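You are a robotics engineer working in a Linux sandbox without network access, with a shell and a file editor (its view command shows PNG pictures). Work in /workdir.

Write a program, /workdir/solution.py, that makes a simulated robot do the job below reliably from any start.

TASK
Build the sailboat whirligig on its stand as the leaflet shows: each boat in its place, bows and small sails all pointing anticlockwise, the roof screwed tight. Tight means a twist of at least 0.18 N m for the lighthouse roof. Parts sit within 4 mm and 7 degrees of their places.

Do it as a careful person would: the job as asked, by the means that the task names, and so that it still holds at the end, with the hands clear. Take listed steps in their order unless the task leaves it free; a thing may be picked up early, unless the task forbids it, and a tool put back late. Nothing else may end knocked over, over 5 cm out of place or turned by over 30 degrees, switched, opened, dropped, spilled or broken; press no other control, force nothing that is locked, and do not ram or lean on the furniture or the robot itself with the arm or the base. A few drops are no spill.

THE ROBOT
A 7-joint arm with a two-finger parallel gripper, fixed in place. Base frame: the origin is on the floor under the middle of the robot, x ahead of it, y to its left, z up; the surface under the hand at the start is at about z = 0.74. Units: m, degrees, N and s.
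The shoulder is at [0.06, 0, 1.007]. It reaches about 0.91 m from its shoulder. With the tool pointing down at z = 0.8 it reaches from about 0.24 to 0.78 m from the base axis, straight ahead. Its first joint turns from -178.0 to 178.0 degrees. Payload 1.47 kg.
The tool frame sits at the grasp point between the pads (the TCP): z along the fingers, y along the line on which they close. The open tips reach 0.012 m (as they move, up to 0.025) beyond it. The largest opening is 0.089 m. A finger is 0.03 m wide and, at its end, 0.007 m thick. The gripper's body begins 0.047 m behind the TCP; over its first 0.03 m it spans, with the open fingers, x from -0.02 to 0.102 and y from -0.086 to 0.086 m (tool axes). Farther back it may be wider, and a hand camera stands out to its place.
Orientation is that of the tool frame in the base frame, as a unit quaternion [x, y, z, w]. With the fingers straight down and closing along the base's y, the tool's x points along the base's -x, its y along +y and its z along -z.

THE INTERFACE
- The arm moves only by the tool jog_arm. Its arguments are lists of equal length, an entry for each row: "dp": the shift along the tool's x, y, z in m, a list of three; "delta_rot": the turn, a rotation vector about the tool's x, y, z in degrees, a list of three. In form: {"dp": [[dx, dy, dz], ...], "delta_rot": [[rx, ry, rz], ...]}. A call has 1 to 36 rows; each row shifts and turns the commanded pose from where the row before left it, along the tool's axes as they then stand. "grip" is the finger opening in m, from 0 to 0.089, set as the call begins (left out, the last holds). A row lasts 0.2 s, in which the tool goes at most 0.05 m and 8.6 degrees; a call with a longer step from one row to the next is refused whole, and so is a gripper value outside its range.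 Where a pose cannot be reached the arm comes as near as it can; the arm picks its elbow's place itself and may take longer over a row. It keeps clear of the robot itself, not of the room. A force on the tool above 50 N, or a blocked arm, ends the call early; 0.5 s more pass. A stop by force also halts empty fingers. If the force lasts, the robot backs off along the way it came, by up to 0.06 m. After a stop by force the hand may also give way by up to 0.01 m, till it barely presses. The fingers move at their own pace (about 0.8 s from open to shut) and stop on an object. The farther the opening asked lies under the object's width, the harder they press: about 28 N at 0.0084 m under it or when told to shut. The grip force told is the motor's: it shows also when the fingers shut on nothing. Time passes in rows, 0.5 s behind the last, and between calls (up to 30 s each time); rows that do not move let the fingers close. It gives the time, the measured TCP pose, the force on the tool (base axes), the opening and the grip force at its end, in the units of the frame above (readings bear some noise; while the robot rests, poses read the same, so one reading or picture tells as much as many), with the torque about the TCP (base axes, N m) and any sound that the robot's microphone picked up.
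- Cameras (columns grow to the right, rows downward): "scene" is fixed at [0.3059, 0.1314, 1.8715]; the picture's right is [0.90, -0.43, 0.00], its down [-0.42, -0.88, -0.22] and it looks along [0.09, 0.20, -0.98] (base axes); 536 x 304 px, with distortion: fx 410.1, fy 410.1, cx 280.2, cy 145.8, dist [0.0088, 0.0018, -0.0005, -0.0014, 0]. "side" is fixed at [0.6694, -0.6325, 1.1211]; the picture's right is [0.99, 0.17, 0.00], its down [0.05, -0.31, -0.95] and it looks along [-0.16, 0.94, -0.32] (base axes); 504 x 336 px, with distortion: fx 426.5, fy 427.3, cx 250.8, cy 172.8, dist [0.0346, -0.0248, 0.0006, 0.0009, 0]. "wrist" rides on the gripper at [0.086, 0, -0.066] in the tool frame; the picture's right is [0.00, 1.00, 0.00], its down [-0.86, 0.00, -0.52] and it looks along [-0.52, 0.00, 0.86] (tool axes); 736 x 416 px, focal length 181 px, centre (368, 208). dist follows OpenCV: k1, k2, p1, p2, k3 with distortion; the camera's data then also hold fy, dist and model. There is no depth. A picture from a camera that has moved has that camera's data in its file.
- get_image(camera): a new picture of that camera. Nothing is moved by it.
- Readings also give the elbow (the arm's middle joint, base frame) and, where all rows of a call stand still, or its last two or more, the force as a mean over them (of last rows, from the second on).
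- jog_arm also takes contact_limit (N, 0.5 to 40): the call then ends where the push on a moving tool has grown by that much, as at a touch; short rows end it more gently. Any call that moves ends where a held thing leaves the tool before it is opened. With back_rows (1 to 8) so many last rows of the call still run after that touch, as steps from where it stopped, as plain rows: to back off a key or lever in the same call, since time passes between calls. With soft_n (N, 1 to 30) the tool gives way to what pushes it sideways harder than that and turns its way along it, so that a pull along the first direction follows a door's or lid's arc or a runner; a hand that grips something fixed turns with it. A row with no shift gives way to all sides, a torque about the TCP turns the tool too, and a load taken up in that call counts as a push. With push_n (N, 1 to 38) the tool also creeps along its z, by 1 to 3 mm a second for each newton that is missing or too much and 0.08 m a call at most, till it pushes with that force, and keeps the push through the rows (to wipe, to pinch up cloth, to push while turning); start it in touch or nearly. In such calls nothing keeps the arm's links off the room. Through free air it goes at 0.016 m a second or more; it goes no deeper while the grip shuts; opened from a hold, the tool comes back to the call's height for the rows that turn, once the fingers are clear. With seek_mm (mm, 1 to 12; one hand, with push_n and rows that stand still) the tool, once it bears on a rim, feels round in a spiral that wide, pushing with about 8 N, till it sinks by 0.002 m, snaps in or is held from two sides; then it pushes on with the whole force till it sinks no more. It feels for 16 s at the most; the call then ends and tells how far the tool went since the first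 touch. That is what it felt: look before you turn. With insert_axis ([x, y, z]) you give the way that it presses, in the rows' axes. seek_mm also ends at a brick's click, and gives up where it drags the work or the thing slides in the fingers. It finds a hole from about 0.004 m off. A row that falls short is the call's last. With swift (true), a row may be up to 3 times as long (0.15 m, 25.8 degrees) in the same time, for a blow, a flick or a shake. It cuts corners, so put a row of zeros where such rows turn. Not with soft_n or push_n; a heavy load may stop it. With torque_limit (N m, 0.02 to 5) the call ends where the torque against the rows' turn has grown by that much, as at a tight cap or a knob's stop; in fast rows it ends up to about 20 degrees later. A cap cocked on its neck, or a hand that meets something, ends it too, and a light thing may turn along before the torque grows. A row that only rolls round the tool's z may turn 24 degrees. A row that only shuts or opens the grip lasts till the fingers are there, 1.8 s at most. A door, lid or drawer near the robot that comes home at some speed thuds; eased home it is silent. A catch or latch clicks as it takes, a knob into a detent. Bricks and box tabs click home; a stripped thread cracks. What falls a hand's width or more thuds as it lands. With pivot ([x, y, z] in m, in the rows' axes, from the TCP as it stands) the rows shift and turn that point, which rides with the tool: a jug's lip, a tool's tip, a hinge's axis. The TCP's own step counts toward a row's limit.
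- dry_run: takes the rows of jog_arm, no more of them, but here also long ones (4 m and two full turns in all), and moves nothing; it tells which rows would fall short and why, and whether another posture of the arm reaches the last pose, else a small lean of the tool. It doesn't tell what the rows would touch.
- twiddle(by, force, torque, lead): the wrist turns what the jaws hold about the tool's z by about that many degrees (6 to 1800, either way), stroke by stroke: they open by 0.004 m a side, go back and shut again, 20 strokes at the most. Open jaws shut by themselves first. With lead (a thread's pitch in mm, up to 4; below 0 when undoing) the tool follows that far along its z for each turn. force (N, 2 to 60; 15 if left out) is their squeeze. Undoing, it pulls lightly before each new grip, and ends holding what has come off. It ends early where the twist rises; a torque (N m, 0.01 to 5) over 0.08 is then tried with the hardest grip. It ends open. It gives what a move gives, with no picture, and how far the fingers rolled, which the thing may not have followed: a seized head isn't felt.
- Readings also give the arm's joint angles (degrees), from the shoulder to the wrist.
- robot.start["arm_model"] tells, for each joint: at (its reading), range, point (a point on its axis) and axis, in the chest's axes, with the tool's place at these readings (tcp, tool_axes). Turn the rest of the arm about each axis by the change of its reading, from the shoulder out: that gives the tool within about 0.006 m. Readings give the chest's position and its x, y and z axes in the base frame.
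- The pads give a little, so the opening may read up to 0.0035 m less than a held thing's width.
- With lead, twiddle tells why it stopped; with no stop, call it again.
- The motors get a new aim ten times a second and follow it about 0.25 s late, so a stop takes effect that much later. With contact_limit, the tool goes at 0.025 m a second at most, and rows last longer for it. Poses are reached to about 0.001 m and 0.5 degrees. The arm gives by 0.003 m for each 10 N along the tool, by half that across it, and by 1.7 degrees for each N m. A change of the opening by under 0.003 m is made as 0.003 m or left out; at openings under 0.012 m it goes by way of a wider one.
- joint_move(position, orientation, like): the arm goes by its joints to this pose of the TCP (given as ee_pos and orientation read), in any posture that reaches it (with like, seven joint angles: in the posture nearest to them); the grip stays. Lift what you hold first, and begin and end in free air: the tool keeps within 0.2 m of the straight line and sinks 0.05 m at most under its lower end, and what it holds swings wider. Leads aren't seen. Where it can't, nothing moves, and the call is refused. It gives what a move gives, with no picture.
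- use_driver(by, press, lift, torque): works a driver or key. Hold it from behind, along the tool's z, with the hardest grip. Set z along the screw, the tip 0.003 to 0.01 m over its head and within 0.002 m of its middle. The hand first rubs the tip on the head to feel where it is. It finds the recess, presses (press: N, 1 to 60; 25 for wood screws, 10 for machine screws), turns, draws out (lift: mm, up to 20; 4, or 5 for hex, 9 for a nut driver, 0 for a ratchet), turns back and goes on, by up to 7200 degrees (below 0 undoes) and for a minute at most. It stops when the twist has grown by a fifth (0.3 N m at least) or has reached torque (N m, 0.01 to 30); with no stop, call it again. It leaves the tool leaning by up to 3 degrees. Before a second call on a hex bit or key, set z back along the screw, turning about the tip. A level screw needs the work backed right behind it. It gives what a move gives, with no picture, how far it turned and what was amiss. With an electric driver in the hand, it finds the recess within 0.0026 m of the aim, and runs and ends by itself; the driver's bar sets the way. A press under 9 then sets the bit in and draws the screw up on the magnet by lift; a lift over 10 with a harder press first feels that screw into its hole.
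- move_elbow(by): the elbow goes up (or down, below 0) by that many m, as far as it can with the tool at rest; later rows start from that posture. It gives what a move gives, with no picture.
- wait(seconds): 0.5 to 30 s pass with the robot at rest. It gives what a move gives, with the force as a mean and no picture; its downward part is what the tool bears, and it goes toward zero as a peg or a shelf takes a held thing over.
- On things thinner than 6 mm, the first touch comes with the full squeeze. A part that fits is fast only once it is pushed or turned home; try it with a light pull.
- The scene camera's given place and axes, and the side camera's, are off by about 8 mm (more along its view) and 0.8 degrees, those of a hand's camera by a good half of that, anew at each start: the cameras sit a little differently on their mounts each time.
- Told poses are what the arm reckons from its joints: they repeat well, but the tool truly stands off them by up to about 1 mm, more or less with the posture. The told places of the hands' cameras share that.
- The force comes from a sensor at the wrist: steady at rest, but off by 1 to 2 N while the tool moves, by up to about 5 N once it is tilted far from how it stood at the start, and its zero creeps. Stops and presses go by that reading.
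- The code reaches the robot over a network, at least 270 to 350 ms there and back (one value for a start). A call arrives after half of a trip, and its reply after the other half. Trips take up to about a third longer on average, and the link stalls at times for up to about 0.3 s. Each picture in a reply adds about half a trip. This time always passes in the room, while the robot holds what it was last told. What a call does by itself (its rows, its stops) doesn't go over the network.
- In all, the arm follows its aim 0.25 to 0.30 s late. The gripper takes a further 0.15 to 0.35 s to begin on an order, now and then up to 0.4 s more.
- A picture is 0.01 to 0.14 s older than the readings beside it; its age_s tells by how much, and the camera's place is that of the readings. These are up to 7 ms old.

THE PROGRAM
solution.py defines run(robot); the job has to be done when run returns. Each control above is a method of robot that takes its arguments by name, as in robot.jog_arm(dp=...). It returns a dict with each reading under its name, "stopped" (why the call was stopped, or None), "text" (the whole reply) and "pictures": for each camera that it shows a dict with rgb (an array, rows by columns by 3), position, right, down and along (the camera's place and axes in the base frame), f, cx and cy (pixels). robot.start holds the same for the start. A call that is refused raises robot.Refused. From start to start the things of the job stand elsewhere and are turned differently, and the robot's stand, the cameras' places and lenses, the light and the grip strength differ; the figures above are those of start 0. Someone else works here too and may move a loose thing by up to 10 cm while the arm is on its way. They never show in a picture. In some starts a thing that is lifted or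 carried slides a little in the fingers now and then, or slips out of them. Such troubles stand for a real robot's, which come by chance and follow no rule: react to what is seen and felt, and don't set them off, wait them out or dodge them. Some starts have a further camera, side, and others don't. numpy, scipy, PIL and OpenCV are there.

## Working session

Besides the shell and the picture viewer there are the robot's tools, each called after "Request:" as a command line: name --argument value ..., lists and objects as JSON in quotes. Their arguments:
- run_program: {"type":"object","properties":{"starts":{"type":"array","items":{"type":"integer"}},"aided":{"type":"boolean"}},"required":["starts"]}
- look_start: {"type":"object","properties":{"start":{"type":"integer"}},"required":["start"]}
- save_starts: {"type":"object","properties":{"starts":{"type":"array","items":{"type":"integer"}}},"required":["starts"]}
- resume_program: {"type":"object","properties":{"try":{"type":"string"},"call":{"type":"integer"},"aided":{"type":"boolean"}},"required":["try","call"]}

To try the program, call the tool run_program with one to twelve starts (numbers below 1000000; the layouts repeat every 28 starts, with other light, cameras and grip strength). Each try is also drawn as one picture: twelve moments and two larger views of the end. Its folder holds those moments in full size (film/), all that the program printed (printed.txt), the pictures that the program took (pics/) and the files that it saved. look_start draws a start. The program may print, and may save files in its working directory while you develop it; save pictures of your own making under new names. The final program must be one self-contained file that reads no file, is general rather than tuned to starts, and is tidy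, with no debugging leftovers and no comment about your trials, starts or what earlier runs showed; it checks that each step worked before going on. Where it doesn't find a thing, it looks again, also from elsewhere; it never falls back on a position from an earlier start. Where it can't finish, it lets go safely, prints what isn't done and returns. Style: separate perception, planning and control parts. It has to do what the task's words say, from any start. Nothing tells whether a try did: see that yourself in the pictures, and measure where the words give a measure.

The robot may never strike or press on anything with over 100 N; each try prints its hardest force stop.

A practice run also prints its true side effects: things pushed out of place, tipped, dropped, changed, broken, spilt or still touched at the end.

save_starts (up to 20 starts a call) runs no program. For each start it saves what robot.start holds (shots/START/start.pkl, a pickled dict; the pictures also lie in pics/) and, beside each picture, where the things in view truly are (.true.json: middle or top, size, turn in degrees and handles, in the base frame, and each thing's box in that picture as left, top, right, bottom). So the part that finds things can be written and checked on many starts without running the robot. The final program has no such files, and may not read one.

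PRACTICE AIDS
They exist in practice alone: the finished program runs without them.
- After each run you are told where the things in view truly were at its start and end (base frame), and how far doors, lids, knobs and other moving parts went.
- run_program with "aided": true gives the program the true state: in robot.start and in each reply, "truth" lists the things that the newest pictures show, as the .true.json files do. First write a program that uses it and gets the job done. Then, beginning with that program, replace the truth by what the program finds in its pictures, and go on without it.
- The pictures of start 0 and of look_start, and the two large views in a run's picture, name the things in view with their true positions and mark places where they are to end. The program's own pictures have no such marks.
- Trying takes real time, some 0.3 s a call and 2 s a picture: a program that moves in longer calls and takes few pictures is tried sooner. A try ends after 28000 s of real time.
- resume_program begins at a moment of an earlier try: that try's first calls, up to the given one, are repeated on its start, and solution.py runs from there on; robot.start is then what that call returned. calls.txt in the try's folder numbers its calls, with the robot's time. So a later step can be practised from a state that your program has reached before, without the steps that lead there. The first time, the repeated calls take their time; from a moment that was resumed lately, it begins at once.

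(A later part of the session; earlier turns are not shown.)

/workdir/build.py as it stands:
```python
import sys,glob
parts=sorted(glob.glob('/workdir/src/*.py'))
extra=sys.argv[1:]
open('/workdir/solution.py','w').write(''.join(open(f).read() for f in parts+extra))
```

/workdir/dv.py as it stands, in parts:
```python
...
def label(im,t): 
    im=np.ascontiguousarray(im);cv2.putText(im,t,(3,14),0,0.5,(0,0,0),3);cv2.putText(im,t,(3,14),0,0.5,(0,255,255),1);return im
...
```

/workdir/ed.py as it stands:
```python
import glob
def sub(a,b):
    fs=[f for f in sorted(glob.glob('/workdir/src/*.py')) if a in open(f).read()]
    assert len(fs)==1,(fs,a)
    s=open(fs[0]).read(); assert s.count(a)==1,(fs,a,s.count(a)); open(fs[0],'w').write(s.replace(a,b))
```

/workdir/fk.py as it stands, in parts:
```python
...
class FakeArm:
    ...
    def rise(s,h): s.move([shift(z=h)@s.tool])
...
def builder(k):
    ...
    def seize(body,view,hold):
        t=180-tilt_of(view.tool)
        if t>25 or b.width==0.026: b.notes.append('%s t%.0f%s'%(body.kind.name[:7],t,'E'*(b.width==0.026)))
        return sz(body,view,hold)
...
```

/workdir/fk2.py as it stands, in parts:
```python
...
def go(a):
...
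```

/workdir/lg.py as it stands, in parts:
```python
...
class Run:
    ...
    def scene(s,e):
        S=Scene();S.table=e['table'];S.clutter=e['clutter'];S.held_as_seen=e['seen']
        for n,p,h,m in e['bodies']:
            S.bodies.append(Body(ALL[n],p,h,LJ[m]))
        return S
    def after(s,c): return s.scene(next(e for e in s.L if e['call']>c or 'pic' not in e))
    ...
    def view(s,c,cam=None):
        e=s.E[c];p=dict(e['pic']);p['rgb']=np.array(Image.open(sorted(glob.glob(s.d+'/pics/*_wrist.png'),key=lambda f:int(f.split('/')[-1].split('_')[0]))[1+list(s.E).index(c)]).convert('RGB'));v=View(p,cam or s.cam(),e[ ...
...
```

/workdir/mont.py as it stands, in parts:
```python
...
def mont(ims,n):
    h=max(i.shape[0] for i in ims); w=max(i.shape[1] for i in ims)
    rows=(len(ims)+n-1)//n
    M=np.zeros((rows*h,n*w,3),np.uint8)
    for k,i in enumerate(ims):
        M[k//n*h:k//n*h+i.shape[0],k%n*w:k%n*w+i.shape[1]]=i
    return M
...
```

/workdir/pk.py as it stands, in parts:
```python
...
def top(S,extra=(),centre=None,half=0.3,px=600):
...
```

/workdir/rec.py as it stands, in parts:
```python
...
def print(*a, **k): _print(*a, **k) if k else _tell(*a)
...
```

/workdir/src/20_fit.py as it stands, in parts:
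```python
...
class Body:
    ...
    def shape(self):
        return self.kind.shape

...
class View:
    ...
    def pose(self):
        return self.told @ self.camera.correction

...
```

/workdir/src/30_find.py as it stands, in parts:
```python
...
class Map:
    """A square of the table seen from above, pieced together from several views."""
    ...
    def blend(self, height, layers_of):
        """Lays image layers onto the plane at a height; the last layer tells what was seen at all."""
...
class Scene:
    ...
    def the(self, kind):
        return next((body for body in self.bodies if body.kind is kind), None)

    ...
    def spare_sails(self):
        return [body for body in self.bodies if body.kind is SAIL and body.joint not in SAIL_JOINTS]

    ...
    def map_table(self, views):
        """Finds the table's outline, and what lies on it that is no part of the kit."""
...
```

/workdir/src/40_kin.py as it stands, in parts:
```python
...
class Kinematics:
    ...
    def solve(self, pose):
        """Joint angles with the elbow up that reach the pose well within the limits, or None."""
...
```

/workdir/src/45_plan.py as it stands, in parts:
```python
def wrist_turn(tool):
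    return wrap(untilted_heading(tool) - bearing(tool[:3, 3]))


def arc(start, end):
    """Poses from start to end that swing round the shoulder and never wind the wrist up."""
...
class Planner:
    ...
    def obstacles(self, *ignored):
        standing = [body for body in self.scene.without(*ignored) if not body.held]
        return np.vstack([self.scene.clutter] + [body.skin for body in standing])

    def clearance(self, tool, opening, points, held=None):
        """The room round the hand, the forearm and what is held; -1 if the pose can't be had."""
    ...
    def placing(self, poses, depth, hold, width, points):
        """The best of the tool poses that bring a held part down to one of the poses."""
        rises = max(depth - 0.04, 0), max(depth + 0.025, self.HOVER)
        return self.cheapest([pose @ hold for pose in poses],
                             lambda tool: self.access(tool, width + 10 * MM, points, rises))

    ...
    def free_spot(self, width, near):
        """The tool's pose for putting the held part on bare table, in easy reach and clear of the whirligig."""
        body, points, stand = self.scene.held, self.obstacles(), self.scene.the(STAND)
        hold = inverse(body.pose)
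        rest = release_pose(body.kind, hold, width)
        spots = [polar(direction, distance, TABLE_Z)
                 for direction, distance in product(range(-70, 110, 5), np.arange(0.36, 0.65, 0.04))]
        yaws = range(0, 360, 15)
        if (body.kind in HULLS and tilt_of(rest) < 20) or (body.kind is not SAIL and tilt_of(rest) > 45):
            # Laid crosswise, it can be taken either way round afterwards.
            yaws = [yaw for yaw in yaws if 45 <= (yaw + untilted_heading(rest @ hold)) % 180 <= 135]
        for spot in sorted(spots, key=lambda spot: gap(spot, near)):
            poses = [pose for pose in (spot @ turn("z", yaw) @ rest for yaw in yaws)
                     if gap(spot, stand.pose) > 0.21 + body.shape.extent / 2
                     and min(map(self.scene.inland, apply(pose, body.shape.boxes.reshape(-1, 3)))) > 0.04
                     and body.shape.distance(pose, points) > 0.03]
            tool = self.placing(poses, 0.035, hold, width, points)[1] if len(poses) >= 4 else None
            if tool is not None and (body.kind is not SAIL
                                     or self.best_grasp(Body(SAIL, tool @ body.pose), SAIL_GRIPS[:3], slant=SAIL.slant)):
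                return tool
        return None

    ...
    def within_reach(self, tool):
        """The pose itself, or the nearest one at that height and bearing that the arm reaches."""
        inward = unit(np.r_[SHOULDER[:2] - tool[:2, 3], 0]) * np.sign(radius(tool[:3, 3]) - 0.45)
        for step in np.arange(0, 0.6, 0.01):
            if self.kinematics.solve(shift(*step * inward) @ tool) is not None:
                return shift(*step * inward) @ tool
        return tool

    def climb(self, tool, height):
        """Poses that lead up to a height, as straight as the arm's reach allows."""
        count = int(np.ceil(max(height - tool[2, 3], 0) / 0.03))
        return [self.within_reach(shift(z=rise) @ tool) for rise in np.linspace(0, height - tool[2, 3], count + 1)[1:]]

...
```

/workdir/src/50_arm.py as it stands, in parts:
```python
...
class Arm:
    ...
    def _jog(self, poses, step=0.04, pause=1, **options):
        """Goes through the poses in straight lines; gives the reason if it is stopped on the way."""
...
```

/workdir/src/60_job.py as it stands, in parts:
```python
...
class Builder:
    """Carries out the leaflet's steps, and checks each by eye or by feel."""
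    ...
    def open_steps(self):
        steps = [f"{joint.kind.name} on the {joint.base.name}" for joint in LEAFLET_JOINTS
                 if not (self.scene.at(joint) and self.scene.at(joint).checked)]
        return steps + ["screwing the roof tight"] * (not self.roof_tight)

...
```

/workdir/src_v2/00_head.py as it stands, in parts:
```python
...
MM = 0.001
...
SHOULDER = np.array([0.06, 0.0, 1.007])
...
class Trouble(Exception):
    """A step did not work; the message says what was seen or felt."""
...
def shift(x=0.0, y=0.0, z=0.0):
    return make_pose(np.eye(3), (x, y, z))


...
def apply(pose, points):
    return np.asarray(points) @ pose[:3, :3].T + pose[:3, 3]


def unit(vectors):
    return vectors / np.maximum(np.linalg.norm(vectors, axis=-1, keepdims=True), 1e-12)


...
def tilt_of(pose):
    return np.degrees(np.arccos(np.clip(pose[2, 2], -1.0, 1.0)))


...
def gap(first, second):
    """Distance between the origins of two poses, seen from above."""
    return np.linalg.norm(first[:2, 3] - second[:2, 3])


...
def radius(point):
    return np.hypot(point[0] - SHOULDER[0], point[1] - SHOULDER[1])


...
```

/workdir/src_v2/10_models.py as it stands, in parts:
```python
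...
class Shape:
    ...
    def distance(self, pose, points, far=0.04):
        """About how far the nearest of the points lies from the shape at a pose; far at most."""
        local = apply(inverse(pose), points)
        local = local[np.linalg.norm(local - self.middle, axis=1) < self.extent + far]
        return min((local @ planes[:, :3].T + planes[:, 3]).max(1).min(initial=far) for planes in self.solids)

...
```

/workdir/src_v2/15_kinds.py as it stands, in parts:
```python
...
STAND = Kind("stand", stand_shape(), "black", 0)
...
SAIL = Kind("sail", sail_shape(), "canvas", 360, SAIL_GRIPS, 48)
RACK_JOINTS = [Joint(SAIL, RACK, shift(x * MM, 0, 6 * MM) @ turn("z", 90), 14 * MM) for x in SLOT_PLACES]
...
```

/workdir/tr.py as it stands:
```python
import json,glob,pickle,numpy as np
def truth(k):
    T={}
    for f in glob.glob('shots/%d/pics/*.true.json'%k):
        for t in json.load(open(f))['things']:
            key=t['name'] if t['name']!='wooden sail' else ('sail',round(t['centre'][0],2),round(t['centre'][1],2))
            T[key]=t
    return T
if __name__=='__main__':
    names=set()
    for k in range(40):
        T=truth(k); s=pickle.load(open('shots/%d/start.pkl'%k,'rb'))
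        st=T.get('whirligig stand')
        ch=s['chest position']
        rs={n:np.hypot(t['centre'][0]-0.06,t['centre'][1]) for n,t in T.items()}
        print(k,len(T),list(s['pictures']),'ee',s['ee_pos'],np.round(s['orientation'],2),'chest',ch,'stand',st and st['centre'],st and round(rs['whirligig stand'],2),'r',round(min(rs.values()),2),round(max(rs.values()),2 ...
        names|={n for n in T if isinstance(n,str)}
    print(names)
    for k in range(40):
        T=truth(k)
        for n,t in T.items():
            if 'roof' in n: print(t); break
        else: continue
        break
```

```bash
cd /workdir && export OMP_NUM_THREADS=1 OPENBLAS_NUM_THREADS=1; sed -i "s/'E'\*(b.width==0.026)/'E'*int(b.width==0.026)/" fk.py; (python3 fk.py > /tmp/fk.txt 2>&1; python3 fk2.py sail 2 > /tmp/fk_s.txt 2>&1; python3 fk2.py tumble 2 > /tmp/fk_t.txt 2>&1) ; cut -c1-150 /tmp/fk.txt | grep -i "troub\|unreach\|exc" | head -5; grep -c OK /tmp/fk_s.txt /tmp/fk_t.txt; grep -hv " OK " /tmp/fk_s.txt /tmp/fk_t.txt | sed "s/'reloc [a-z ]*'/R/g" | cut -c1-200 | head -20
```

```text
/tmp/fk_s.txt:52
/tmp/fk_t.txt:53
5/0 FAIL the sail can't be brought to its place sail u0.0 r0.61 stand 0.30 t90 [R, 'sail t28', 'down t90', R, 'down t90', R, 'down t90', R, 'down t90', R, 'down t90'] T5
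20/0 FAIL the sail can't be got at where it lies sail u0.9 r0.68 stand 0.12 t90 [R] T4
12/1 FAIL there is no clear way for the hand sail u0.7 r0.40 stand 0.11 t90 [R, 'sail t35', 'unreach r0.27 z0.77'] T6
21/1 FAIL the sail can't be got at where it lies sail u0.8 r0.65 stand 0.13 t90 [R] T5
15/0 FAIL the teal arm can't be brought to its place teal arm u0.0 r0.38 stand 0.26 t90 [R, 'down t90', R, 'down t90', R, 'down t90', R, 'down t90', R, 'down t90'] T14
16/0 FAIL the black tower piece can't be got at where it lies black tower piece u0.0 r0.90 stand 0.60 t90 [R] T8
21/0 FAIL there is no clear way for the hand red hull u0.3 r0.44 stand 0.11 t90 [R, 'DRAG', R] T6
```

```bash
cd /workdir && export OMP_NUM_THREADS=1 OPENBLAS_NUM_THREADS=1; cat > /tmp/e.py <<'E'
import fk2,sys
from fk2 import *
from pk import top
ims=[]
def run(k,s,what):
    G=builder.__globals__;P=G['Planner'];fs=P.free_spot;pk=P.parking;rt=P.route
    def free_spot(self,w,near):
        r=fs(self,w,near);print('  spot',None if r is None else (r[:3,3],round(180-tilt_of(r))));return r
    def parking(self,b):
        g=pk(self,b);print('  park',b.middle,g and (g.grip.point,g.grip.axis,round(180-tilt_of(g.tool)),round(g.cost,1)))
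        if len(ims)<4*n+2: ims.append(top(self.scene,[(g.tool,g.opening)] if g else [],b.middle,0.35,400))
        return g
    def route(self,a,b,o):
        r=rt(self,a,b,o)
        if r is None: print('  noroute',a[:3,3],b[:3,3],self.clearance(a,o,self.obstacles(),self.scene.held),self.clearance(b,o,self.obstacles(),self.scene.held))
        return r
    P.free_spot=free_spot;P.parking=parking;P.route=route
    print(go((k,s,what))[:100]);P.free_spot=fs;P.parking=pk;P.route=rt
for n,a in enumerate(((5,0,'sail'),(15,0,'tumble'),(12,1,'sail'),(21,0,'tumble'))):
    n=len(ims)/4;run(*a)
cv2.imwrite('v/a.png',mont(ims,4))
E
python3 /tmp/e.py 2>&1 | cut -c1-200 | head -50
```

```text
  spot (array([ 0.3971, -0.2828,  0.766 ]), 0)
  park [0.1801 0.6024 0.7425] (array([-0.0095,  0.    ,  0.1215]), array([1, 0, 0]), 28, np.float64(31.3))
  spot (array([0.344 , 0.1457, 0.7698]), 28)
  park [0.3983 0.1231 0.7425] (array([-0.0095,  0.    ,  0.1215]), array([1, 0, 0]), 20, np.float64(31.7))
  spot (array([0.3446, 0.1454, 0.7693]), 20)
  park [0.3983 0.1231 0.7425] (array([-0.0095,  0.    ,  0.1215]), array([1, 0, 0]), 20, np.float64(31.7))
  spot (array([0.3446, 0.1454, 0.7693]), 20)
  park [0.3983 0.1231 0.7425] (array([-0.0095,  0.    ,  0.1215]), array([1, 0, 0]), 20, np.float64(31.7))
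  spot (array([0.3446, 0.1454, 0.7693]), 20)
  park [0.3983 0.1231 0.7425] (array([-0.0095,  0.    ,  0.1215]), array([1, 0, 0]), 20, np.float64(31.7))
  spot (array([0.3446, 0.1454, 0.7693]), 20)
5/0 FAIL the sail can't be brought to its place sail u0.0 r0.61 stand 0.30 t90 ['reloc sail', 'sail 
  spot (array([ 0.489, -0.36 ,  0.766]), 0)
  park [0.4056 0.1537 0.754 ] (array([0.025, 0.   , 0.009]), array([0., 0., 1.]), 0, np.float64(17.1))
  spot None
  park [0.4056 0.1537 0.754 ] (array([0.025, 0.   , 0.009]), array([0., 0., 1.]), 0, np.float64(17.1))
  spot None
  park [0.4056 0.1537 0.754 ] (array([0.025, 0.   , 0.009]), array([0., 0., 1.]), 0, np.float64(17.1))
  spot None
  park [0.4056 0.1537 0.754 ] (array([0.025, 0.   , 0.009]), array([0., 0., 1.]), 0, np.float64(17.1))
  spot None
  park [0.4056 0.1537 0.754 ] (array([0.025, 0.   , 0.009]), array([0., 0., 1.]), 0, np.float64(17.1))
  spot None
15/0 FAIL the teal arm can't be brought to its place teal arm u0.0 r0.38 stand 0.26 t90 ['reloc teal
  spot (array([ 0.3971, -0.2828,  0.766 ]), 0)
  park [0.3423 0.2789 0.7425] (array([ 0.   ,  0.   , -0.003]), array([1, 0, 0]), 35, np.float64(46.3))
  spot (array([0.6029, 0.1553, 0.7698]), 35)
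  noroute [0.3262 0.2148 0.8348] [0.6029 0.1553 0.8298] -1.0 0.04
12/1 FAIL there is no clear way for the hand sail u0.7 r0.40 stand 0.11 t90 ['reloc sail', 'sail t35
  spot (array([ 0.3971, -0.2828,  0.766 ]), 0)
  park [0.3349 0.3373 0.758 ] None
  park [0.3749 0.268  0.758 ] (array([0.   , 0.   , 0.012]), array([0., 0., 1.]), 0, np.float64(17.0))
  spot (array([0.4254, 0.2031, 0.779 ]), 55)
  noroute [0.4237 0.21   1.13  ] [0.4254 0.2031 0.839 ] 0.04 0.04
21/0 FAIL there is no clear way for the hand red hull u0.3 r0.44 stand 0.11 t90 ['reloc red hull', '
```

View /workdir/v/a.png

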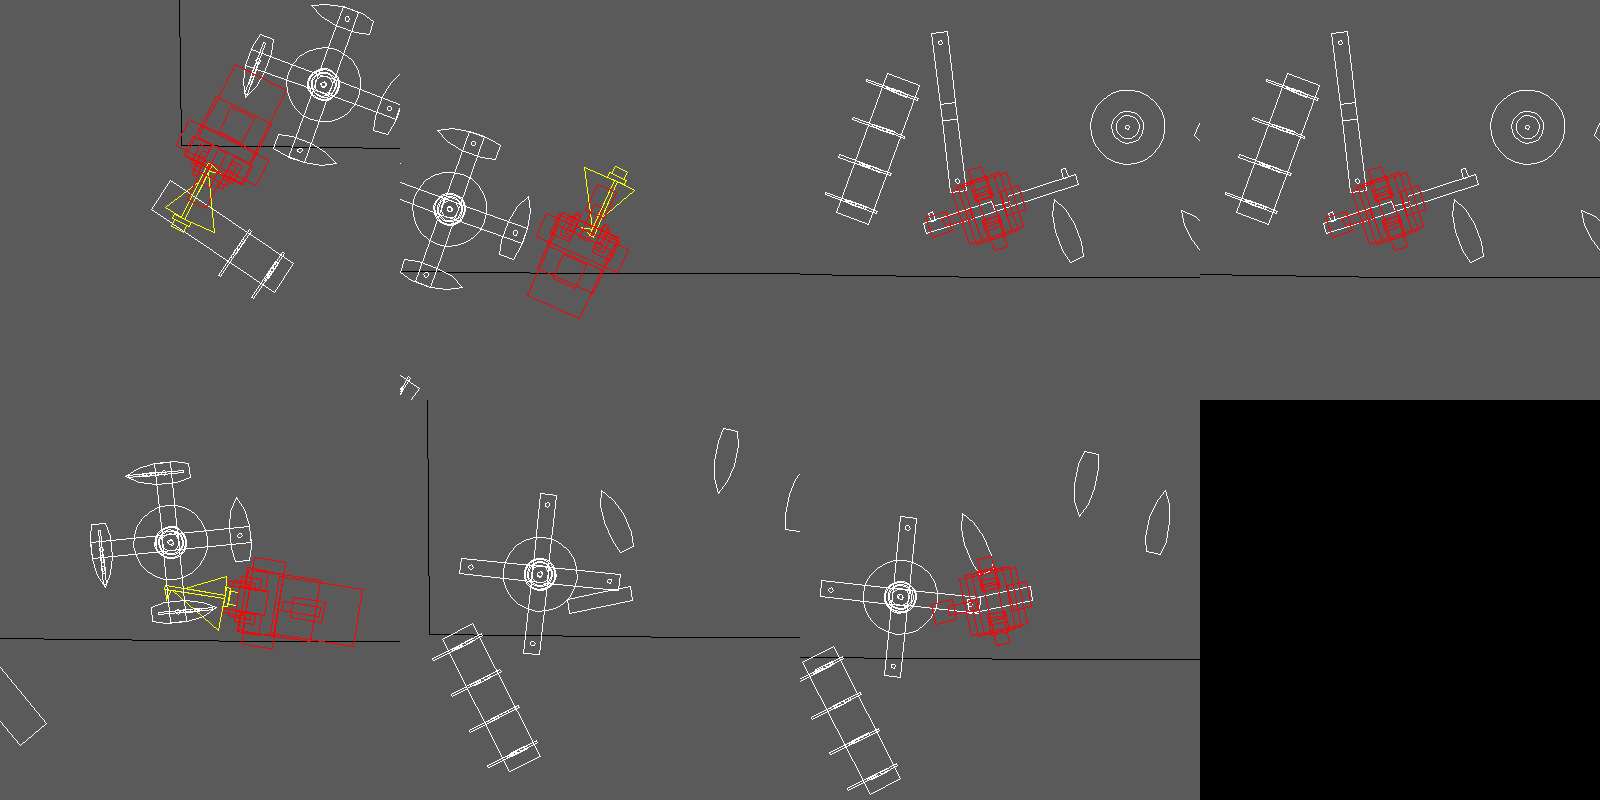

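```bash
cd /workdir && export OMP_NUM_THREADS=1 OPENBLAS_NUM_THREADS=1; cat > /tmp/e.py <<'E'
from fk2 import *
G=builder.__globals__;P=G['Planner'];rt=P.route
def route(self,a,b,o):
    r=rt(self,a,b,o)
    if r is None:
        pts=self.obstacles()
        for t in self.climb(b,a[2,3])+arc(a,self.climb(b,a[2,3])[-1]): print(t[:3,3],round(tilt_of(t)),round(wrist_turn(t)),round(self.clearance(t,o,pts,self.scene.held),3),self.kinematics.solve(t) is not None and self.kinematics.solve(t).round())
    return r
P.route=route
print(go((21,0,'tumble'))[:100])
E
python3 /tmp/e.py 2>&1 | cut -c1-200 | head -30
```

```text
[0.4254 0.2031 0.8681] 125 -74 0.04 [ 35.  43.  -0.  79.  -9. 112.  80.]
[0.4254 0.2031 0.8972] 125 -74 0.04 [ 35.  41.  -0.  77.  -9. 116.  80.]
[0.4254 0.2031 0.9263] 125 -74 0.04 [ 35.  39.  -0.  75. -10. 120.  79.]
[0.4254 0.2031 0.9554] 125 -74 0.04 [ 35.  38.  -0.  72. -10. 124.  79.]
[0.4254 0.2031 0.9845] 125 -74 0.04 [ 35.  37.  -0.  69. -10. 128.  78.]
[0.4254 0.2031 1.0136] 125 -74 0.04 [ 35.  37.  -0.  64. -11. 132.  77.]
[0.4254 0.2031 1.0427] 125 -74 0.04 [ 35.  38.  -0.  59. -12. 137.  76.]
[0.4254 0.2031 1.0718] 125 -74 0.04 [ 36.  39.  -0.  51. -13. 143.  74.]
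[0.4254 0.2031 1.1009] 125 -74 0.04 [ 36.  43.  -0.  40. -15. 150.  71.]
[0.4254 0.2031 1.13  ] 125 -74 -1.0 False
[0.4239 0.2094 1.13  ] 175 -7 0.04 [31. -6. -0. 96. -1. 95.  7.]
[0.424  0.2087 1.13  ] 170 -13 0.04 [ 31.  -1.   0.  90.  -3. 101.  15.]
[0.4242 0.2081 1.13  ] 165 -20 0.04 [ 32.   3.   0.  85.  -4. 107.  22.]
[0.4243 0.2075 1.13  ] 160 -27 0.04 [ 33.   8.   0.  79.  -5. 113.  29.]
[0.4245 0.2068 1.13  ] 155 -34 0.04 [ 33.  13.   0.  73.  -6. 119.  35.]
[0.4246 0.2062 1.13  ] 150 -40 0.04 [ 34.  18.  -0.  67.  -7. 125.  42.]
[0.4248 0.2056 1.13  ] 145 -47 0.04 [ 34.  23.  -0.  60.  -8. 131.  48.]
[0.4249 0.205  1.13  ] 140 -54 0.04 [ 35.  29.  -0.  53. -10. 137.  54.]
[0.4251 0.2043 1.13  ] 135 -61 0.04 [ 35.  35.  -0.  45. -12. 144.  59.]
[0.4252 0.2037 1.13  ] 130 -67 -1.0 False
[0.4254 0.2031 1.13  ] 125 -74 -1.0 False
21/0 FAIL there is no clear way for the hand red hull u0.3 r0.44 stand 0.11 t90 ['reloc red hull', '
```

```bash
cd /workdir && export OMP_NUM_THREADS=1 OPENBLAS_NUM_THREADS=1; python3 - <<'E'
from ed import sub
sub('''        """The pose itself, or the nearest one at that height and bearing that the arm reaches."""
        inward = unit(np.r_[SHOULDER[:2] - tool[:2, 3], 0]) * np.sign(radius(tool[:3, 3]) - 0.45)
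''','''        """The pose itself, or the nearest one at that height that the arm reaches."""
        wrist = apply(tool, (0, 0, -0.2))
        inward = unit((SHOULDER - wrist) * (1, 1, 0)) * np.sign(radius(wrist) - 0.42)
''')
sub('''        for spot in sorted(spots, key=lambda spot: gap(spot, near)):
''','''        for (room, choices), spot in product(((0.03, 4), (0.01, 1)), sorted(spots, key=lambda spot: gap(spot, near))):
''')
sub('''body.shape.distance(pose, points) > 0.03]
            tool = self.placing(poses, 0.035, hold, width, points)[1] if len(poses) >= 4 else None''','''body.shape.distance(pose, points) > room]
            tool = self.placing(poses, 0.035, hold, width, points)[1] if len(poses) >= choices else None''')
E
cat > /tmp/e.py <<'E'
from fk2 import *
for a in ((21,0,'tumble'),(15,0,'tumble'),(12,1,'sail')): print(go(a)[:200])
E
python3 /tmp/e.py
cat > exp/e12.py <<'E'

_tk = Builder.take; _DROPS = Counter(); _RNG = []; _PLAN = {}
def _take(self, body, choose):
    if not _RNG: _RNG.append(np.random.default_rng(int(self.scene.the(STAND).pose[0, 3] * 1e5)))
    rng = _RNG[0]; from_rack = body.joint in RACK_JOINTS
    r = _tk(self, body, choose)
    if r and body.kind is SAIL and from_rack and sum(_DROPS.values()) < 4 and len([b for b in self.scene.spare_sails() if not b.joint]) == 1 and _DROPS[len(self.open_steps())] < 2 and len(self.open_steps()) in (1, 2):
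        _DROPS[len(self.open_steps())] += 1
        self.arm.rise(rng.uniform(-0.025, 0.08))
        self.arm._jog([shift(*rng.normal(0, 0.008, 2), 0.02) @ self.arm.tool], step=0.02, pause=3, grip=0.02); self.arm.opening_asked = self.arm.opening
        raise Trouble('INJECTED %s at %s' % (body.kind.name, self.arm.tool[:3, 3].round(2)))
    return r
Builder.take = _take
Builder.TRIES = 5
E
python3 build.py rec.py exp/e12.py; python3 -c "import solution"
```

```text
21/0 OK red hull u0.3 r0.44 stand 0.11 t90 ['reloc red hull', 'DRAG', 'reloc red hull', 'down t35'] T3
15/0 OK teal arm u0.0 r0.38 stand 0.26 t90 ['reloc teal arm', 'down t35'] T4
12/1 FAIL there is no clear way for the hand sail u0.7 r0.40 stand 0.11 t90 ['reloc sail', 'sail t35', 'unreach r0.27 z0.77'] T7
```

Request:
run_program --starts '[30,34,39,42]' --aided true

```text
start 30: the program ran to its end; ended at 2313 s after 721 calls; force stops 0; side effects: none; picture: runs/025_start30/film.png
truly, at the start (base frame, m): whirligig stand middle [0.594, -0.017, 0.834], turned 18.0 degrees; brass bearing disc middle [0.514, -0.618, 0.744], turned 89.0 degrees; teal cross arm middle [0.52, 0.098, 0.756], turned 0.0 degrees; white cross arm middle [0.529, 0.151, 0.756], turned 0.0 degrees; red boat hull middle [0.386, -0.256, 0.752], turned 91.0 degrees; wooden sail middle [0.424, 0.272, 0.81], turned -78.0 degrees; blue boat hull middle [0.409, -0.598, 0.752], turned 49.0 degrees; wooden sail middle [0.493, 0.286, 0.81], turned -78.0 degrees; orange boat hull middle [0.449, -0.46, 0.752], turned -158.0 degrees; wooden sail middle [0.561, 0.301, 0.81], turned -78.0 degrees; green boat hull middle [0.592, -0.326, 0.752], turned 122.0 degrees; wooden sail middle [0.629, 0.316, 0.81],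 turned -78.0 degrees; white tower piece middle [0.609, -0.483, 0.762], turned -53.0 degrees; black tower piece middle [0.759, -0.304, 0.757], turned 56.0 degrees; gallery disc middle [0.54, -0.165, 0.744], turned -169.0 degrees; lantern bead middle [0.318, -0.359, 0.751], turned 27.0 degrees
truly, at the end (base frame, m): whirligig stand middle [0.594, -0.017, 0.834], turned 18.0 degrees; brass bearing disc middle [0.594, -0.017, 0.784], turned 140.0 degrees; teal cross arm middle [0.594, -0.017, 0.804], turned -42.0 degrees; white cross arm middle [0.594, -0.017, 0.804], turned 48.0 degrees; red boat hull middle [0.692, -0.09, 0.813], turned 48.0 degrees; wooden sail middle [0.494, 0.057, 0.875], turned -133.0 degrees; blue boat hull middle [0.667, 0.081, 0.813], turned 138.0 degrees; wooden sail middle [0.367, 0.13, 0.742], turned -62.0 degrees; orange boat hull middle [0.496, 0.058, 0.813], turned -133.0 degrees; wooden sail middle [0.522, -0.117, 0.875], turned -42.0 degrees; green boat hull middle [0.521, -0.115, 0.813], turned -42.0 degrees; wooden sail middle [0.694, -0.088, 0.875], turned 48.0 degrees; white tower piece middle [0.594, -0.017, 0.828], turned -17.0 degrees; black tower piece middle [0.593, -0.017, 0.868], turned 149.0 degrees; gallery disc middle [0.594, -0.017, 0.89], turned -136.0 degrees; lantern bead middle [0.593, -0.017, 0.906], turned 90.0 degrees
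 363 Trouble: INJECTED sail at [0.49 0.27 0.97].
 442 Trouble: the sail isn't seen between the fingers.
 453  held False [-2.2  0.5  4.5] [ 0.  -3.5  0. ] free [ 0.   0.2 -0.2] [-0.7  0.4 -0. ] 0.19 [ 25  38   0  74  10 116  13]
 500 Trouble: the sail isn't where it was.
 554 Trouble: the jaws didn't shut well on the sail.
 608 Trouble: the jaws didn't shut well on the sail.
 662 Trouble: the jaws didn't shut well on the sail.
 716 Trouble: the jaws didn't shut well on the sail.
 721 Not done: sail on the blue hull.

start 34: the program ran to its end; ended at 4999 s after 1606 calls; force stops 0; side effects: none; picture: runs/025_start34/film.png
truly, at the start (base frame, m): whirligig stand middle [0.486, 0.012, 0.834], turned -167.0 degrees; brass bearing disc middle [0.328, -0.352, 0.744], turned -137.0 degrees; teal cross arm middle [0.509, 0.132, 0.756], turned 177.0 degrees; white cross arm middle [0.544, 0.228, 0.756], turned -7.0 degrees; red boat hull middle [0.37, -0.162, 0.752], turned 112.0 degrees; wooden sail middle [0.475, 0.335, 0.81], turned -62.0 degrees; blue boat hull middle [0.455, -0.378, 0.752], turned 4.0 degrees; wooden sail middle [0.537, 0.367, 0.81], turned -62.0 degrees; orange boat hull middle [0.592, -0.38, 0.752], turned 40.0 degrees; wooden sail middle [0.599, 0.4, 0.81], turned -62.0 degrees; green boat hull middle [0.563, -0.552, 0.752], turned 140.0 degrees; wooden sail middle [0.661, 0.433, 0.81], turned -62.0 degrees; white tower piece middle [0.497, -0.13, 0.762], turned 44.0 degrees; black tower piece middle [0.469, -0.442, 0.757], turned -81.0 degrees; gallery disc middle [0.475, -0.258, 0.744], turned -109.0 degrees; lantern bead middle [0.661, -0.29, 0.751], turned -92.0 degrees
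truly, at the end (base frame, m): whirligig stand middle [0.485, 0.012, 0.834], turned -168.0 degrees; brass bearing disc middle [0.485, 0.012, 0.784], turned -97.0 degrees; teal cross arm middle [0.485, 0.013, 0.804], turned -154.0 degrees; white cross arm middle [0.485, 0.013, 0.804], turned -64.0 degrees; red boat hull middle [0.59, 0.077, 0.813], turned 115.0 degrees; wooden sail middle [0.419, 0.116, 0.875], turned -155.0 degrees; blue boat hull middle [0.421, 0.117, 0.813], turned -155.0 degrees; wooden sail middle [0.589, 0.08, 0.875], turned 115.0 degrees; orange boat hull middle [0.38, -0.051, 0.813], turned -64.0 degrees; wooden sail middle [0.532, 0.508, 0.742], turned -179.0 degrees; green boat hull middle [0.548, -0.092, 0.813], turned 26.0 degrees; wooden sail middle [0.55, -0.091, 0.875], turned 25.0 degrees; white tower piece middle [0.485, 0.012, 0.828], turned 33.0 degrees; black tower piece middle [0.486, 0.013, 0.868], turned -39.0 degrees; gallery disc middle [0.485, 0.012, 0.89], turned -83.0 degrees; lantern bead middle [0.485, 0.012, 0.906], turned -63.0 degrees
  45 STOP jog_arm stopped in row 4: the held thing left the tool; the commanded pose is now the measured one
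  45 Trouble: stopped in row 4: the held thing left the tool; the commanded pose is now the measured one.
 184  held True [ 1.5  0.7 -1.7] [-0.   3.7  0. ] free [-1.2 -0.2  1. ] [ 0.  -0.8  0. ] 0.84 [ -3 -15   0 131   0  64   1]
 250 Trouble: the gallery disc didn't go onto the stand.
 301  held True [ 1.2  0.5 -1.7] [-0.   3.8  0. ] free [-2.2 -0.3  1.9] [-0.  -1.7  0. ] 0.91 [  8 -16 -10 131  -3  64   3]
 390  held True [-0.5  0.5 -2.1] [0.  0.3 0. ] free [-0.5 -0.1  0.4] [ 0.2 -0.2  0. ] 0.96 [  8 -16 -11 130  -3  66   2]
 477 STOP jog_arm stopped in row 18: the held thing left the tool; the commanded pose is now the measured one
 477 Trouble: stopped in row 18: the held thing left the tool; the commanded pose is now the measured one.
 526 STOP jog_arm stopped in row 8: the held thing left the tool; the commanded pose is now the measured one
 526 Trouble: stopped in row 8: the held thing left the tool; the commanded pose is now the measured one.
 649  held True [-2.   0.6 -1.5] [ 0.  -1.5  0. ] free [-1.8  0.2  0.2] [-0.2 -0.6  0. ] 0.87 [ 12   5   0 114   0  61  75]
 701 Trouble: the sail didn't go onto the red hull.
 708  held True [-2.3 -0.7 -1.4] [ 0.  -2.2  0. ] free [ 0.1 -0.3 -0.3] [ 0.3 -0.   0. ] 0.60 [ 22  36  14  81  -8  63 -80]
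 879 Trouble: INJECTED sail at [0.6  0.39 0.97].
 983  held True [ 4.1  0.5 -1.5] [ 0.   1.9 -0. ] free [ 4.5 -0.1 -1.2] [ 0.1  2.  -0. ] 0.92 [ 35 -47 -41 148 -25  74  77]
1057 Trouble: the sail didn't go onto the orange hull.
1231 Trouble: the jaws didn't shut well on the sail.
1320 Trouble: the jaws didn't shut well on the sail.
1381 Trouble: the jaws didn't shut well on the sail.
1455 Trouble: the sail isn't where it was.
1528 Trouble: the jaws didn't shut well on the sail.
1596 STOP joint_move the held thing left the tool; the commanded pose is now the measured one
1600  held False [ 1.1  1.2 -1.5] [ 0.   1.2 -0. ] free [ 1.   0.6 -1.4] [-0.6  0.9 -0. ] 0.22 [  64   -1  -25  137  -36   11 -135]
1600 Trouble: the sail isn't seen between the fingers.
1606 Not done: sail on the orange hull.

start 39: the program ran to its end; ended at 3529 s after 1054 calls; force stops 0; side effects: wg sail3 is still touched; picture: runs/025_start39/film.png
truly, at the start (base frame, m): whirligig stand middle [0.513, 0.459, 0.834], turned -144.0 degrees; brass bearing disc middle [0.778, 0.258, 0.744], turned -141.0 degrees; teal cross arm middle [0.349, 0.539, 0.756], turned 53.0 degrees; white cross arm middle [0.213, 0.357, 0.756], turned -30.0 degrees; red boat hull middle [0.423, 0.338, 0.752], turned -85.0 degrees; wooden sail middle [0.056, 0.506, 0.81], turned -48.0 degrees; blue boat hull middle [0.684, -0.143, 0.752], turned -157.0 degrees; wooden sail middle [0.108, 0.552, 0.81], turned -48.0 degrees; orange boat hull middle [0.628, 0.137, 0.752], turned -79.0 degrees; wooden sail middle [0.161, 0.599, 0.81], turned -48.0 degrees; green boat hull middle [0.621, -0.011, 0.752], turned 121.0 degrees; wooden sail middle [0.213, 0.646, 0.81], turned -48.0 degrees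; white tower piece middle [0.539, 0.306, 0.762], turned 133.0 degrees; black tower piece middle [0.783, -0.081, 0.757], turned 6.0 degrees; gallery disc middle [0.742, 0.093, 0.744], turned -170.0 degrees; lantern bead middle [0.652, 0.341, 0.751], turned -176.0 degrees
truly, at the end (base frame, m): whirligig stand middle [0.513, 0.459, 0.834], turned -144.0 degrees; brass bearing disc middle [0.513, 0.458, 0.784], turned -125.0 degrees; teal cross arm middle [0.513, 0.459, 0.804], turned 1.0 degrees; white cross arm middle [0.513, 0.458, 0.804], turned -90.0 degrees; red boat hull middle [0.635, 0.471, 0.813], turned 91.0 degrees; wooden sail middle [0.391, 0.444, 0.875], turned -89.0 degrees; blue boat hull middle [0.501, 0.581, 0.813], turned -179.0 degrees; wooden sail middle [0.499, 0.581, 0.875], turned 180.0 degrees; orange boat hull middle [0.391, 0.446, 0.813], turned -89.0 degrees; wooden sail middle [0.635, 0.474, 0.875], turned 91.0 degrees; green boat hull middle [0.526, 0.336, 0.813], turned 0.0 degrees; wooden sail middle [0.171, 0.222, 0.742], turned 37.0 degrees; white tower piece middle [0.513, 0.459, 0.828], turned 145.0 degrees; black tower piece middle [0.513, 0.459, 0.868], turned 52.0 degrees; gallery disc middle [0.513, 0.459, 0.89], turned -139.0 degrees; lantern bead middle [0.512, 0.459, 0.906], turned -162.0 degrees
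  43 STOP jog_arm stopped in row 2: the held thing left the tool; the commanded pose is now the measured one
  45 Trouble: the jaws didn't shut well on the brass disc.
 482 Trouble: INJECTED sail at [0.23 0.63 0.94].
 587 Trouble: the jaws didn't shut well on the sail.
 652 STOP jog_arm stopped in row 4: the held thing left the tool; the commanded pose is now the measured one
 652 Trouble: stopped in row 4: the held thing left the tool; the commanded pose is now the measured one.
 720 STOP jog_arm stopped in row 3: the held thing left the tool; the commanded pose is now the measured one
 720 Trouble: stopped in row 3: the held thing left the tool; the commanded pose is now the measured one.
 786 Trouble: the jaws didn't shut well on the sail.
 789 STOP jog_arm stopped in row 23: the arm was blocked (arm near the robot's body); the commanded pose is now the measured one
 878 STOP joint_move the held thing left the tool; the commanded pose is now the measured one
 881 Trouble: the sail isn't seen between the fingers.
1044 Trouble: a sail is nowhere to be seen.
1049 Not done: sail on the green hull.

start 42: the program ran to its end; ended at 1825 s after 641 calls; force stops 0; side effects: wg boat0 on the floor; picture: runs/025_start42/film.png
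truly, at the start (base frame, m): whirligig stand middle [0.516, 0.104, 0.834], turned 6.0 degrees; brass bearing disc middle [0.441, -0.036, 0.744], turned 106.0 degrees; teal cross arm middle [0.506, 0.226, 0.756], turned -7.0 degrees; white cross arm middle [0.424, 0.301, 0.756], turned -2.0 degrees; red boat hull middle [0.348, 0.057, 0.752], turned -169.0 degrees; wooden sail middle [0.395, 0.424, 0.81], turned -85.0 degrees; blue boat hull middle [0.511, -0.443, 0.752], turned 174.0 degrees; wooden sail middle [0.465, 0.43, 0.81], turned -85.0 degrees; orange boat hull middle [0.415, -0.188, 0.752], turned 171.0 degrees; wooden sail middle [0.535, 0.437, 0.81], turned -85.0 degrees; green boat hull middle [0.348, -0.381, 0.752], turned 173.0 degrees; wooden sail middle [0.604, 0.443, 0.81], turned -85.0 degrees; white tower piece middle [0.595, -0.04, 0.762], turned -108.0 degrees; black tower piece middle [0.622, -0.194, 0.757], turned -9.0 degrees; gallery disc middle [0.296, -0.235, 0.744], turned -52.0 degrees; lantern bead middle [0.712, -0.339, 0.751], turned -87.0 degrees
truly, at the end (base frame, m): whirligig stand middle [0.515, 0.104, 0.834], turned 6.0 degrees; brass bearing disc middle [0.516, 0.104, 0.784], turned 115.0 degrees; teal cross arm middle [0.515, 0.105, 0.804], turned 32.0 degrees; white cross arm middle [0.515, 0.104, 0.804], turned -58.0 degrees; red boat hull middle [0.226, 0.493, 0.012], turned -19.0 degrees; wooden sail middle [0.395, 0.424, 0.81], turned -85.0 degrees; blue boat hull middle [0.511, -0.443, 0.752], turned 174.0 degrees; wooden sail middle [0.465, 0.43, 0.81], turned -85.0 degrees; orange boat hull middle [0.415, -0.188, 0.752], turned 171.0 degrees; wooden sail middle [0.535, 0.437, 0.81], turned -85.0 degrees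; green boat hull middle [0.348, -0.381, 0.752], turned 173.0 degrees; wooden sail middle [0.604, 0.443, 0.81], turned -85.0 degrees; white tower piece middle [0.516, 0.104, 0.828], turned -88.0 degrees; black tower piece middle [0.516, 0.104, 0.868], turned 23.0 degrees; gallery disc middle [0.515, 0.104, 0.89], turned 8.0 degrees; lantern bead middle [0.516, 0.104, 0.906], turned -40.0 degrees
 323 Trouble: the red hull isn't where it was.
 388 Trouble: the red hull is nowhere to be seen.
 450 Trouble: the red hull is nowhere to be seen.
 512 Trouble: the red hull is nowhere to be seen.
 574 Trouble: the red hull is nowhere to be seen.
 636 Trouble: the red hull is nowhere to be seen.
 641 Not done: red hull on the teal arm.
 641 Not done: blue hull on the white arm.
 641 Not done: orange hull on the teal arm.
 641 Not done: green hull on the white arm.
 641 Not done: sail on the red hull.
 641 Not done: sail on the blue hull.
 641 Not done: sail on the orange hull.
 641 Not done: sail on the green hull.
```

```bash
cd /workdir && export OMP_NUM_THREADS=1 OPENBLAS_NUM_THREADS=1; grep -v "hardest press\|move_elbow" runs/025_start42/trace.txt | grep -i "red hull\|in the way\|set down\|trouble\|MOVED\|drag\|cal \|!" | head -24 | cut -c1-220; python3 - <<'E'
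from lg import *
R=Run('025_start42');last=None
for c,e in R.E.items():
    for t in e['truth'] or ():
        if t['name']=='red boat hull':
            k=(tuple(t['centre']),t['tilt'])
            if last is None or np.linalg.norm(np.array(k[0])-last[0])>0.004: print(c,k,e['stack'])
            last=k
print(R.L[-1]['table'].round(2).tolist())
E
```

```text
  34  110.2 cal [ 0.113  0.039 -0.011] [ 0.758 -2.332  3.655] []
  85  237.0 in the way ['white tower piece', 'red hull'] yaw 32.69719304203804
  99  265.7 set down
 102  270.7  sight red hull True [ 0.3 -1.5  0. ] [ 0.   0.  -0.2] 0.71 0.95
 105  276.6  sight red hull True [0.3 0.2 0. ] [ 0.   0.  -0.6] 0.70 0.93
 107  279.7  seize red hull True off [-0.1 -0.2 -0.6] [ 0.1 -0.2  0.6] bias [-1.5  0.   1.4] [-0.6 -0.7 -0. ] w 0.036 tilt 0 [  2  -6  10 162   2  23  -1]
 112  296.0   ! ['heard: thud, thud']
 113  297.6 set down
 323  896.0  sight red hull False [0. 0. 0.] [0. 0. 0.] 0.14 0.00
 323  896.0 Trouble: the red hull isn't where it was.
 388 1068.5 Trouble: the red hull is nowhere to be seen.
 450 1247.1 Trouble: the red hull is nowhere to be seen.
 512 1429.8 Trouble: the red hull is nowhere to be seen.
 574 1614.8 Trouble: the red hull is nowhere to be seen.
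 636 1792.8 Trouble: the red hull is nowhere to be seen.
 641 1825.3 Not done: red hull on the teal arm.
 641 1825.3 Not done: sail on the red hull.
5 ((0.348, 0.057, 0.752), 0) ['build', 'get_bearings', 'survey', 'look_from']
116 ((0.226, 0.493, 0.012), 0) ['fetch', 'take', 'reach_for', 'look_from']
[[0.9599999785423279, 0.6800000071525574], [0.9599999785423279, 0.6800000071525574], [0.8199999928474426, 0.6899999976158142], [0.2800000011920929, 0.6899999976158142], [0.2800000011920929, 0.6800000071525574], [-0.3400000035762787, -0.44999998807907104], [-0.3499999940395355, -0.47999998927116394], [-0.3499999940395355, -0.5199999809265137], [0.2800000011920929, -0.5899999737739563], [0.8100000023841858, -0.6000000238418579], [0.8399999737739563, -0.6000000238418579], [0.9100000262260437, -0.5899999737739563], [0.949999988079071, -0.5799999833106995], [0.9599999785423279, -0.5199999809265137], [0.9599999785423279, -0.3199999928474426]]
```

```bash
cd /workdir && export OMP_NUM_THREADS=1 OPENBLAS_NUM_THREADS=1; cat > tb.py <<'E'
from lg import *
from multiprocessing import Pool
def one(r):
    R=Run(r);cs=[c for c,e in R.E.items() if 'get_bearings' in e['stack'] and 'survey' in e['stack']]
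    c=[c for c,e in R.E.items() if 'get_bearings' in e['stack']][-1];S=R.after(c);V=[R.view(c) for c in cs]
    S.map_table(V)
    area=Map(V,S.bodies,*S.WORKSPACE,5*MM);im=area.blend(0,lambda v:v.image)[...,2::-1].clip(0,255).astype(np.uint8).copy()
    f=lambda P:((np.array(P)[:,:2]-area.places[0,0])/area.cell).astype(np.int32)
    cv2.polylines(im,[f(S.table)],True,(0,0,255))
    if hasattr(S,'ground'): cv2.polylines(im,[f(S.ground)],True,(0,255,0))
    for p in f(S.clutter.reshape(-1,3)): im[p[1],p[0]]=(255,0,255)
    return label(im,r)
if __name__=='__main__':
    runs=sys.argv[1:] or [os.path.basename(d) for d in sorted(glob.glob('runs/02[45]*'))]
    with Pool(2) as p: cv2.imwrite('v/a.png',mont(p.map(one,runs),5))
E
python3 tb.py
```

```text
(no output)
```

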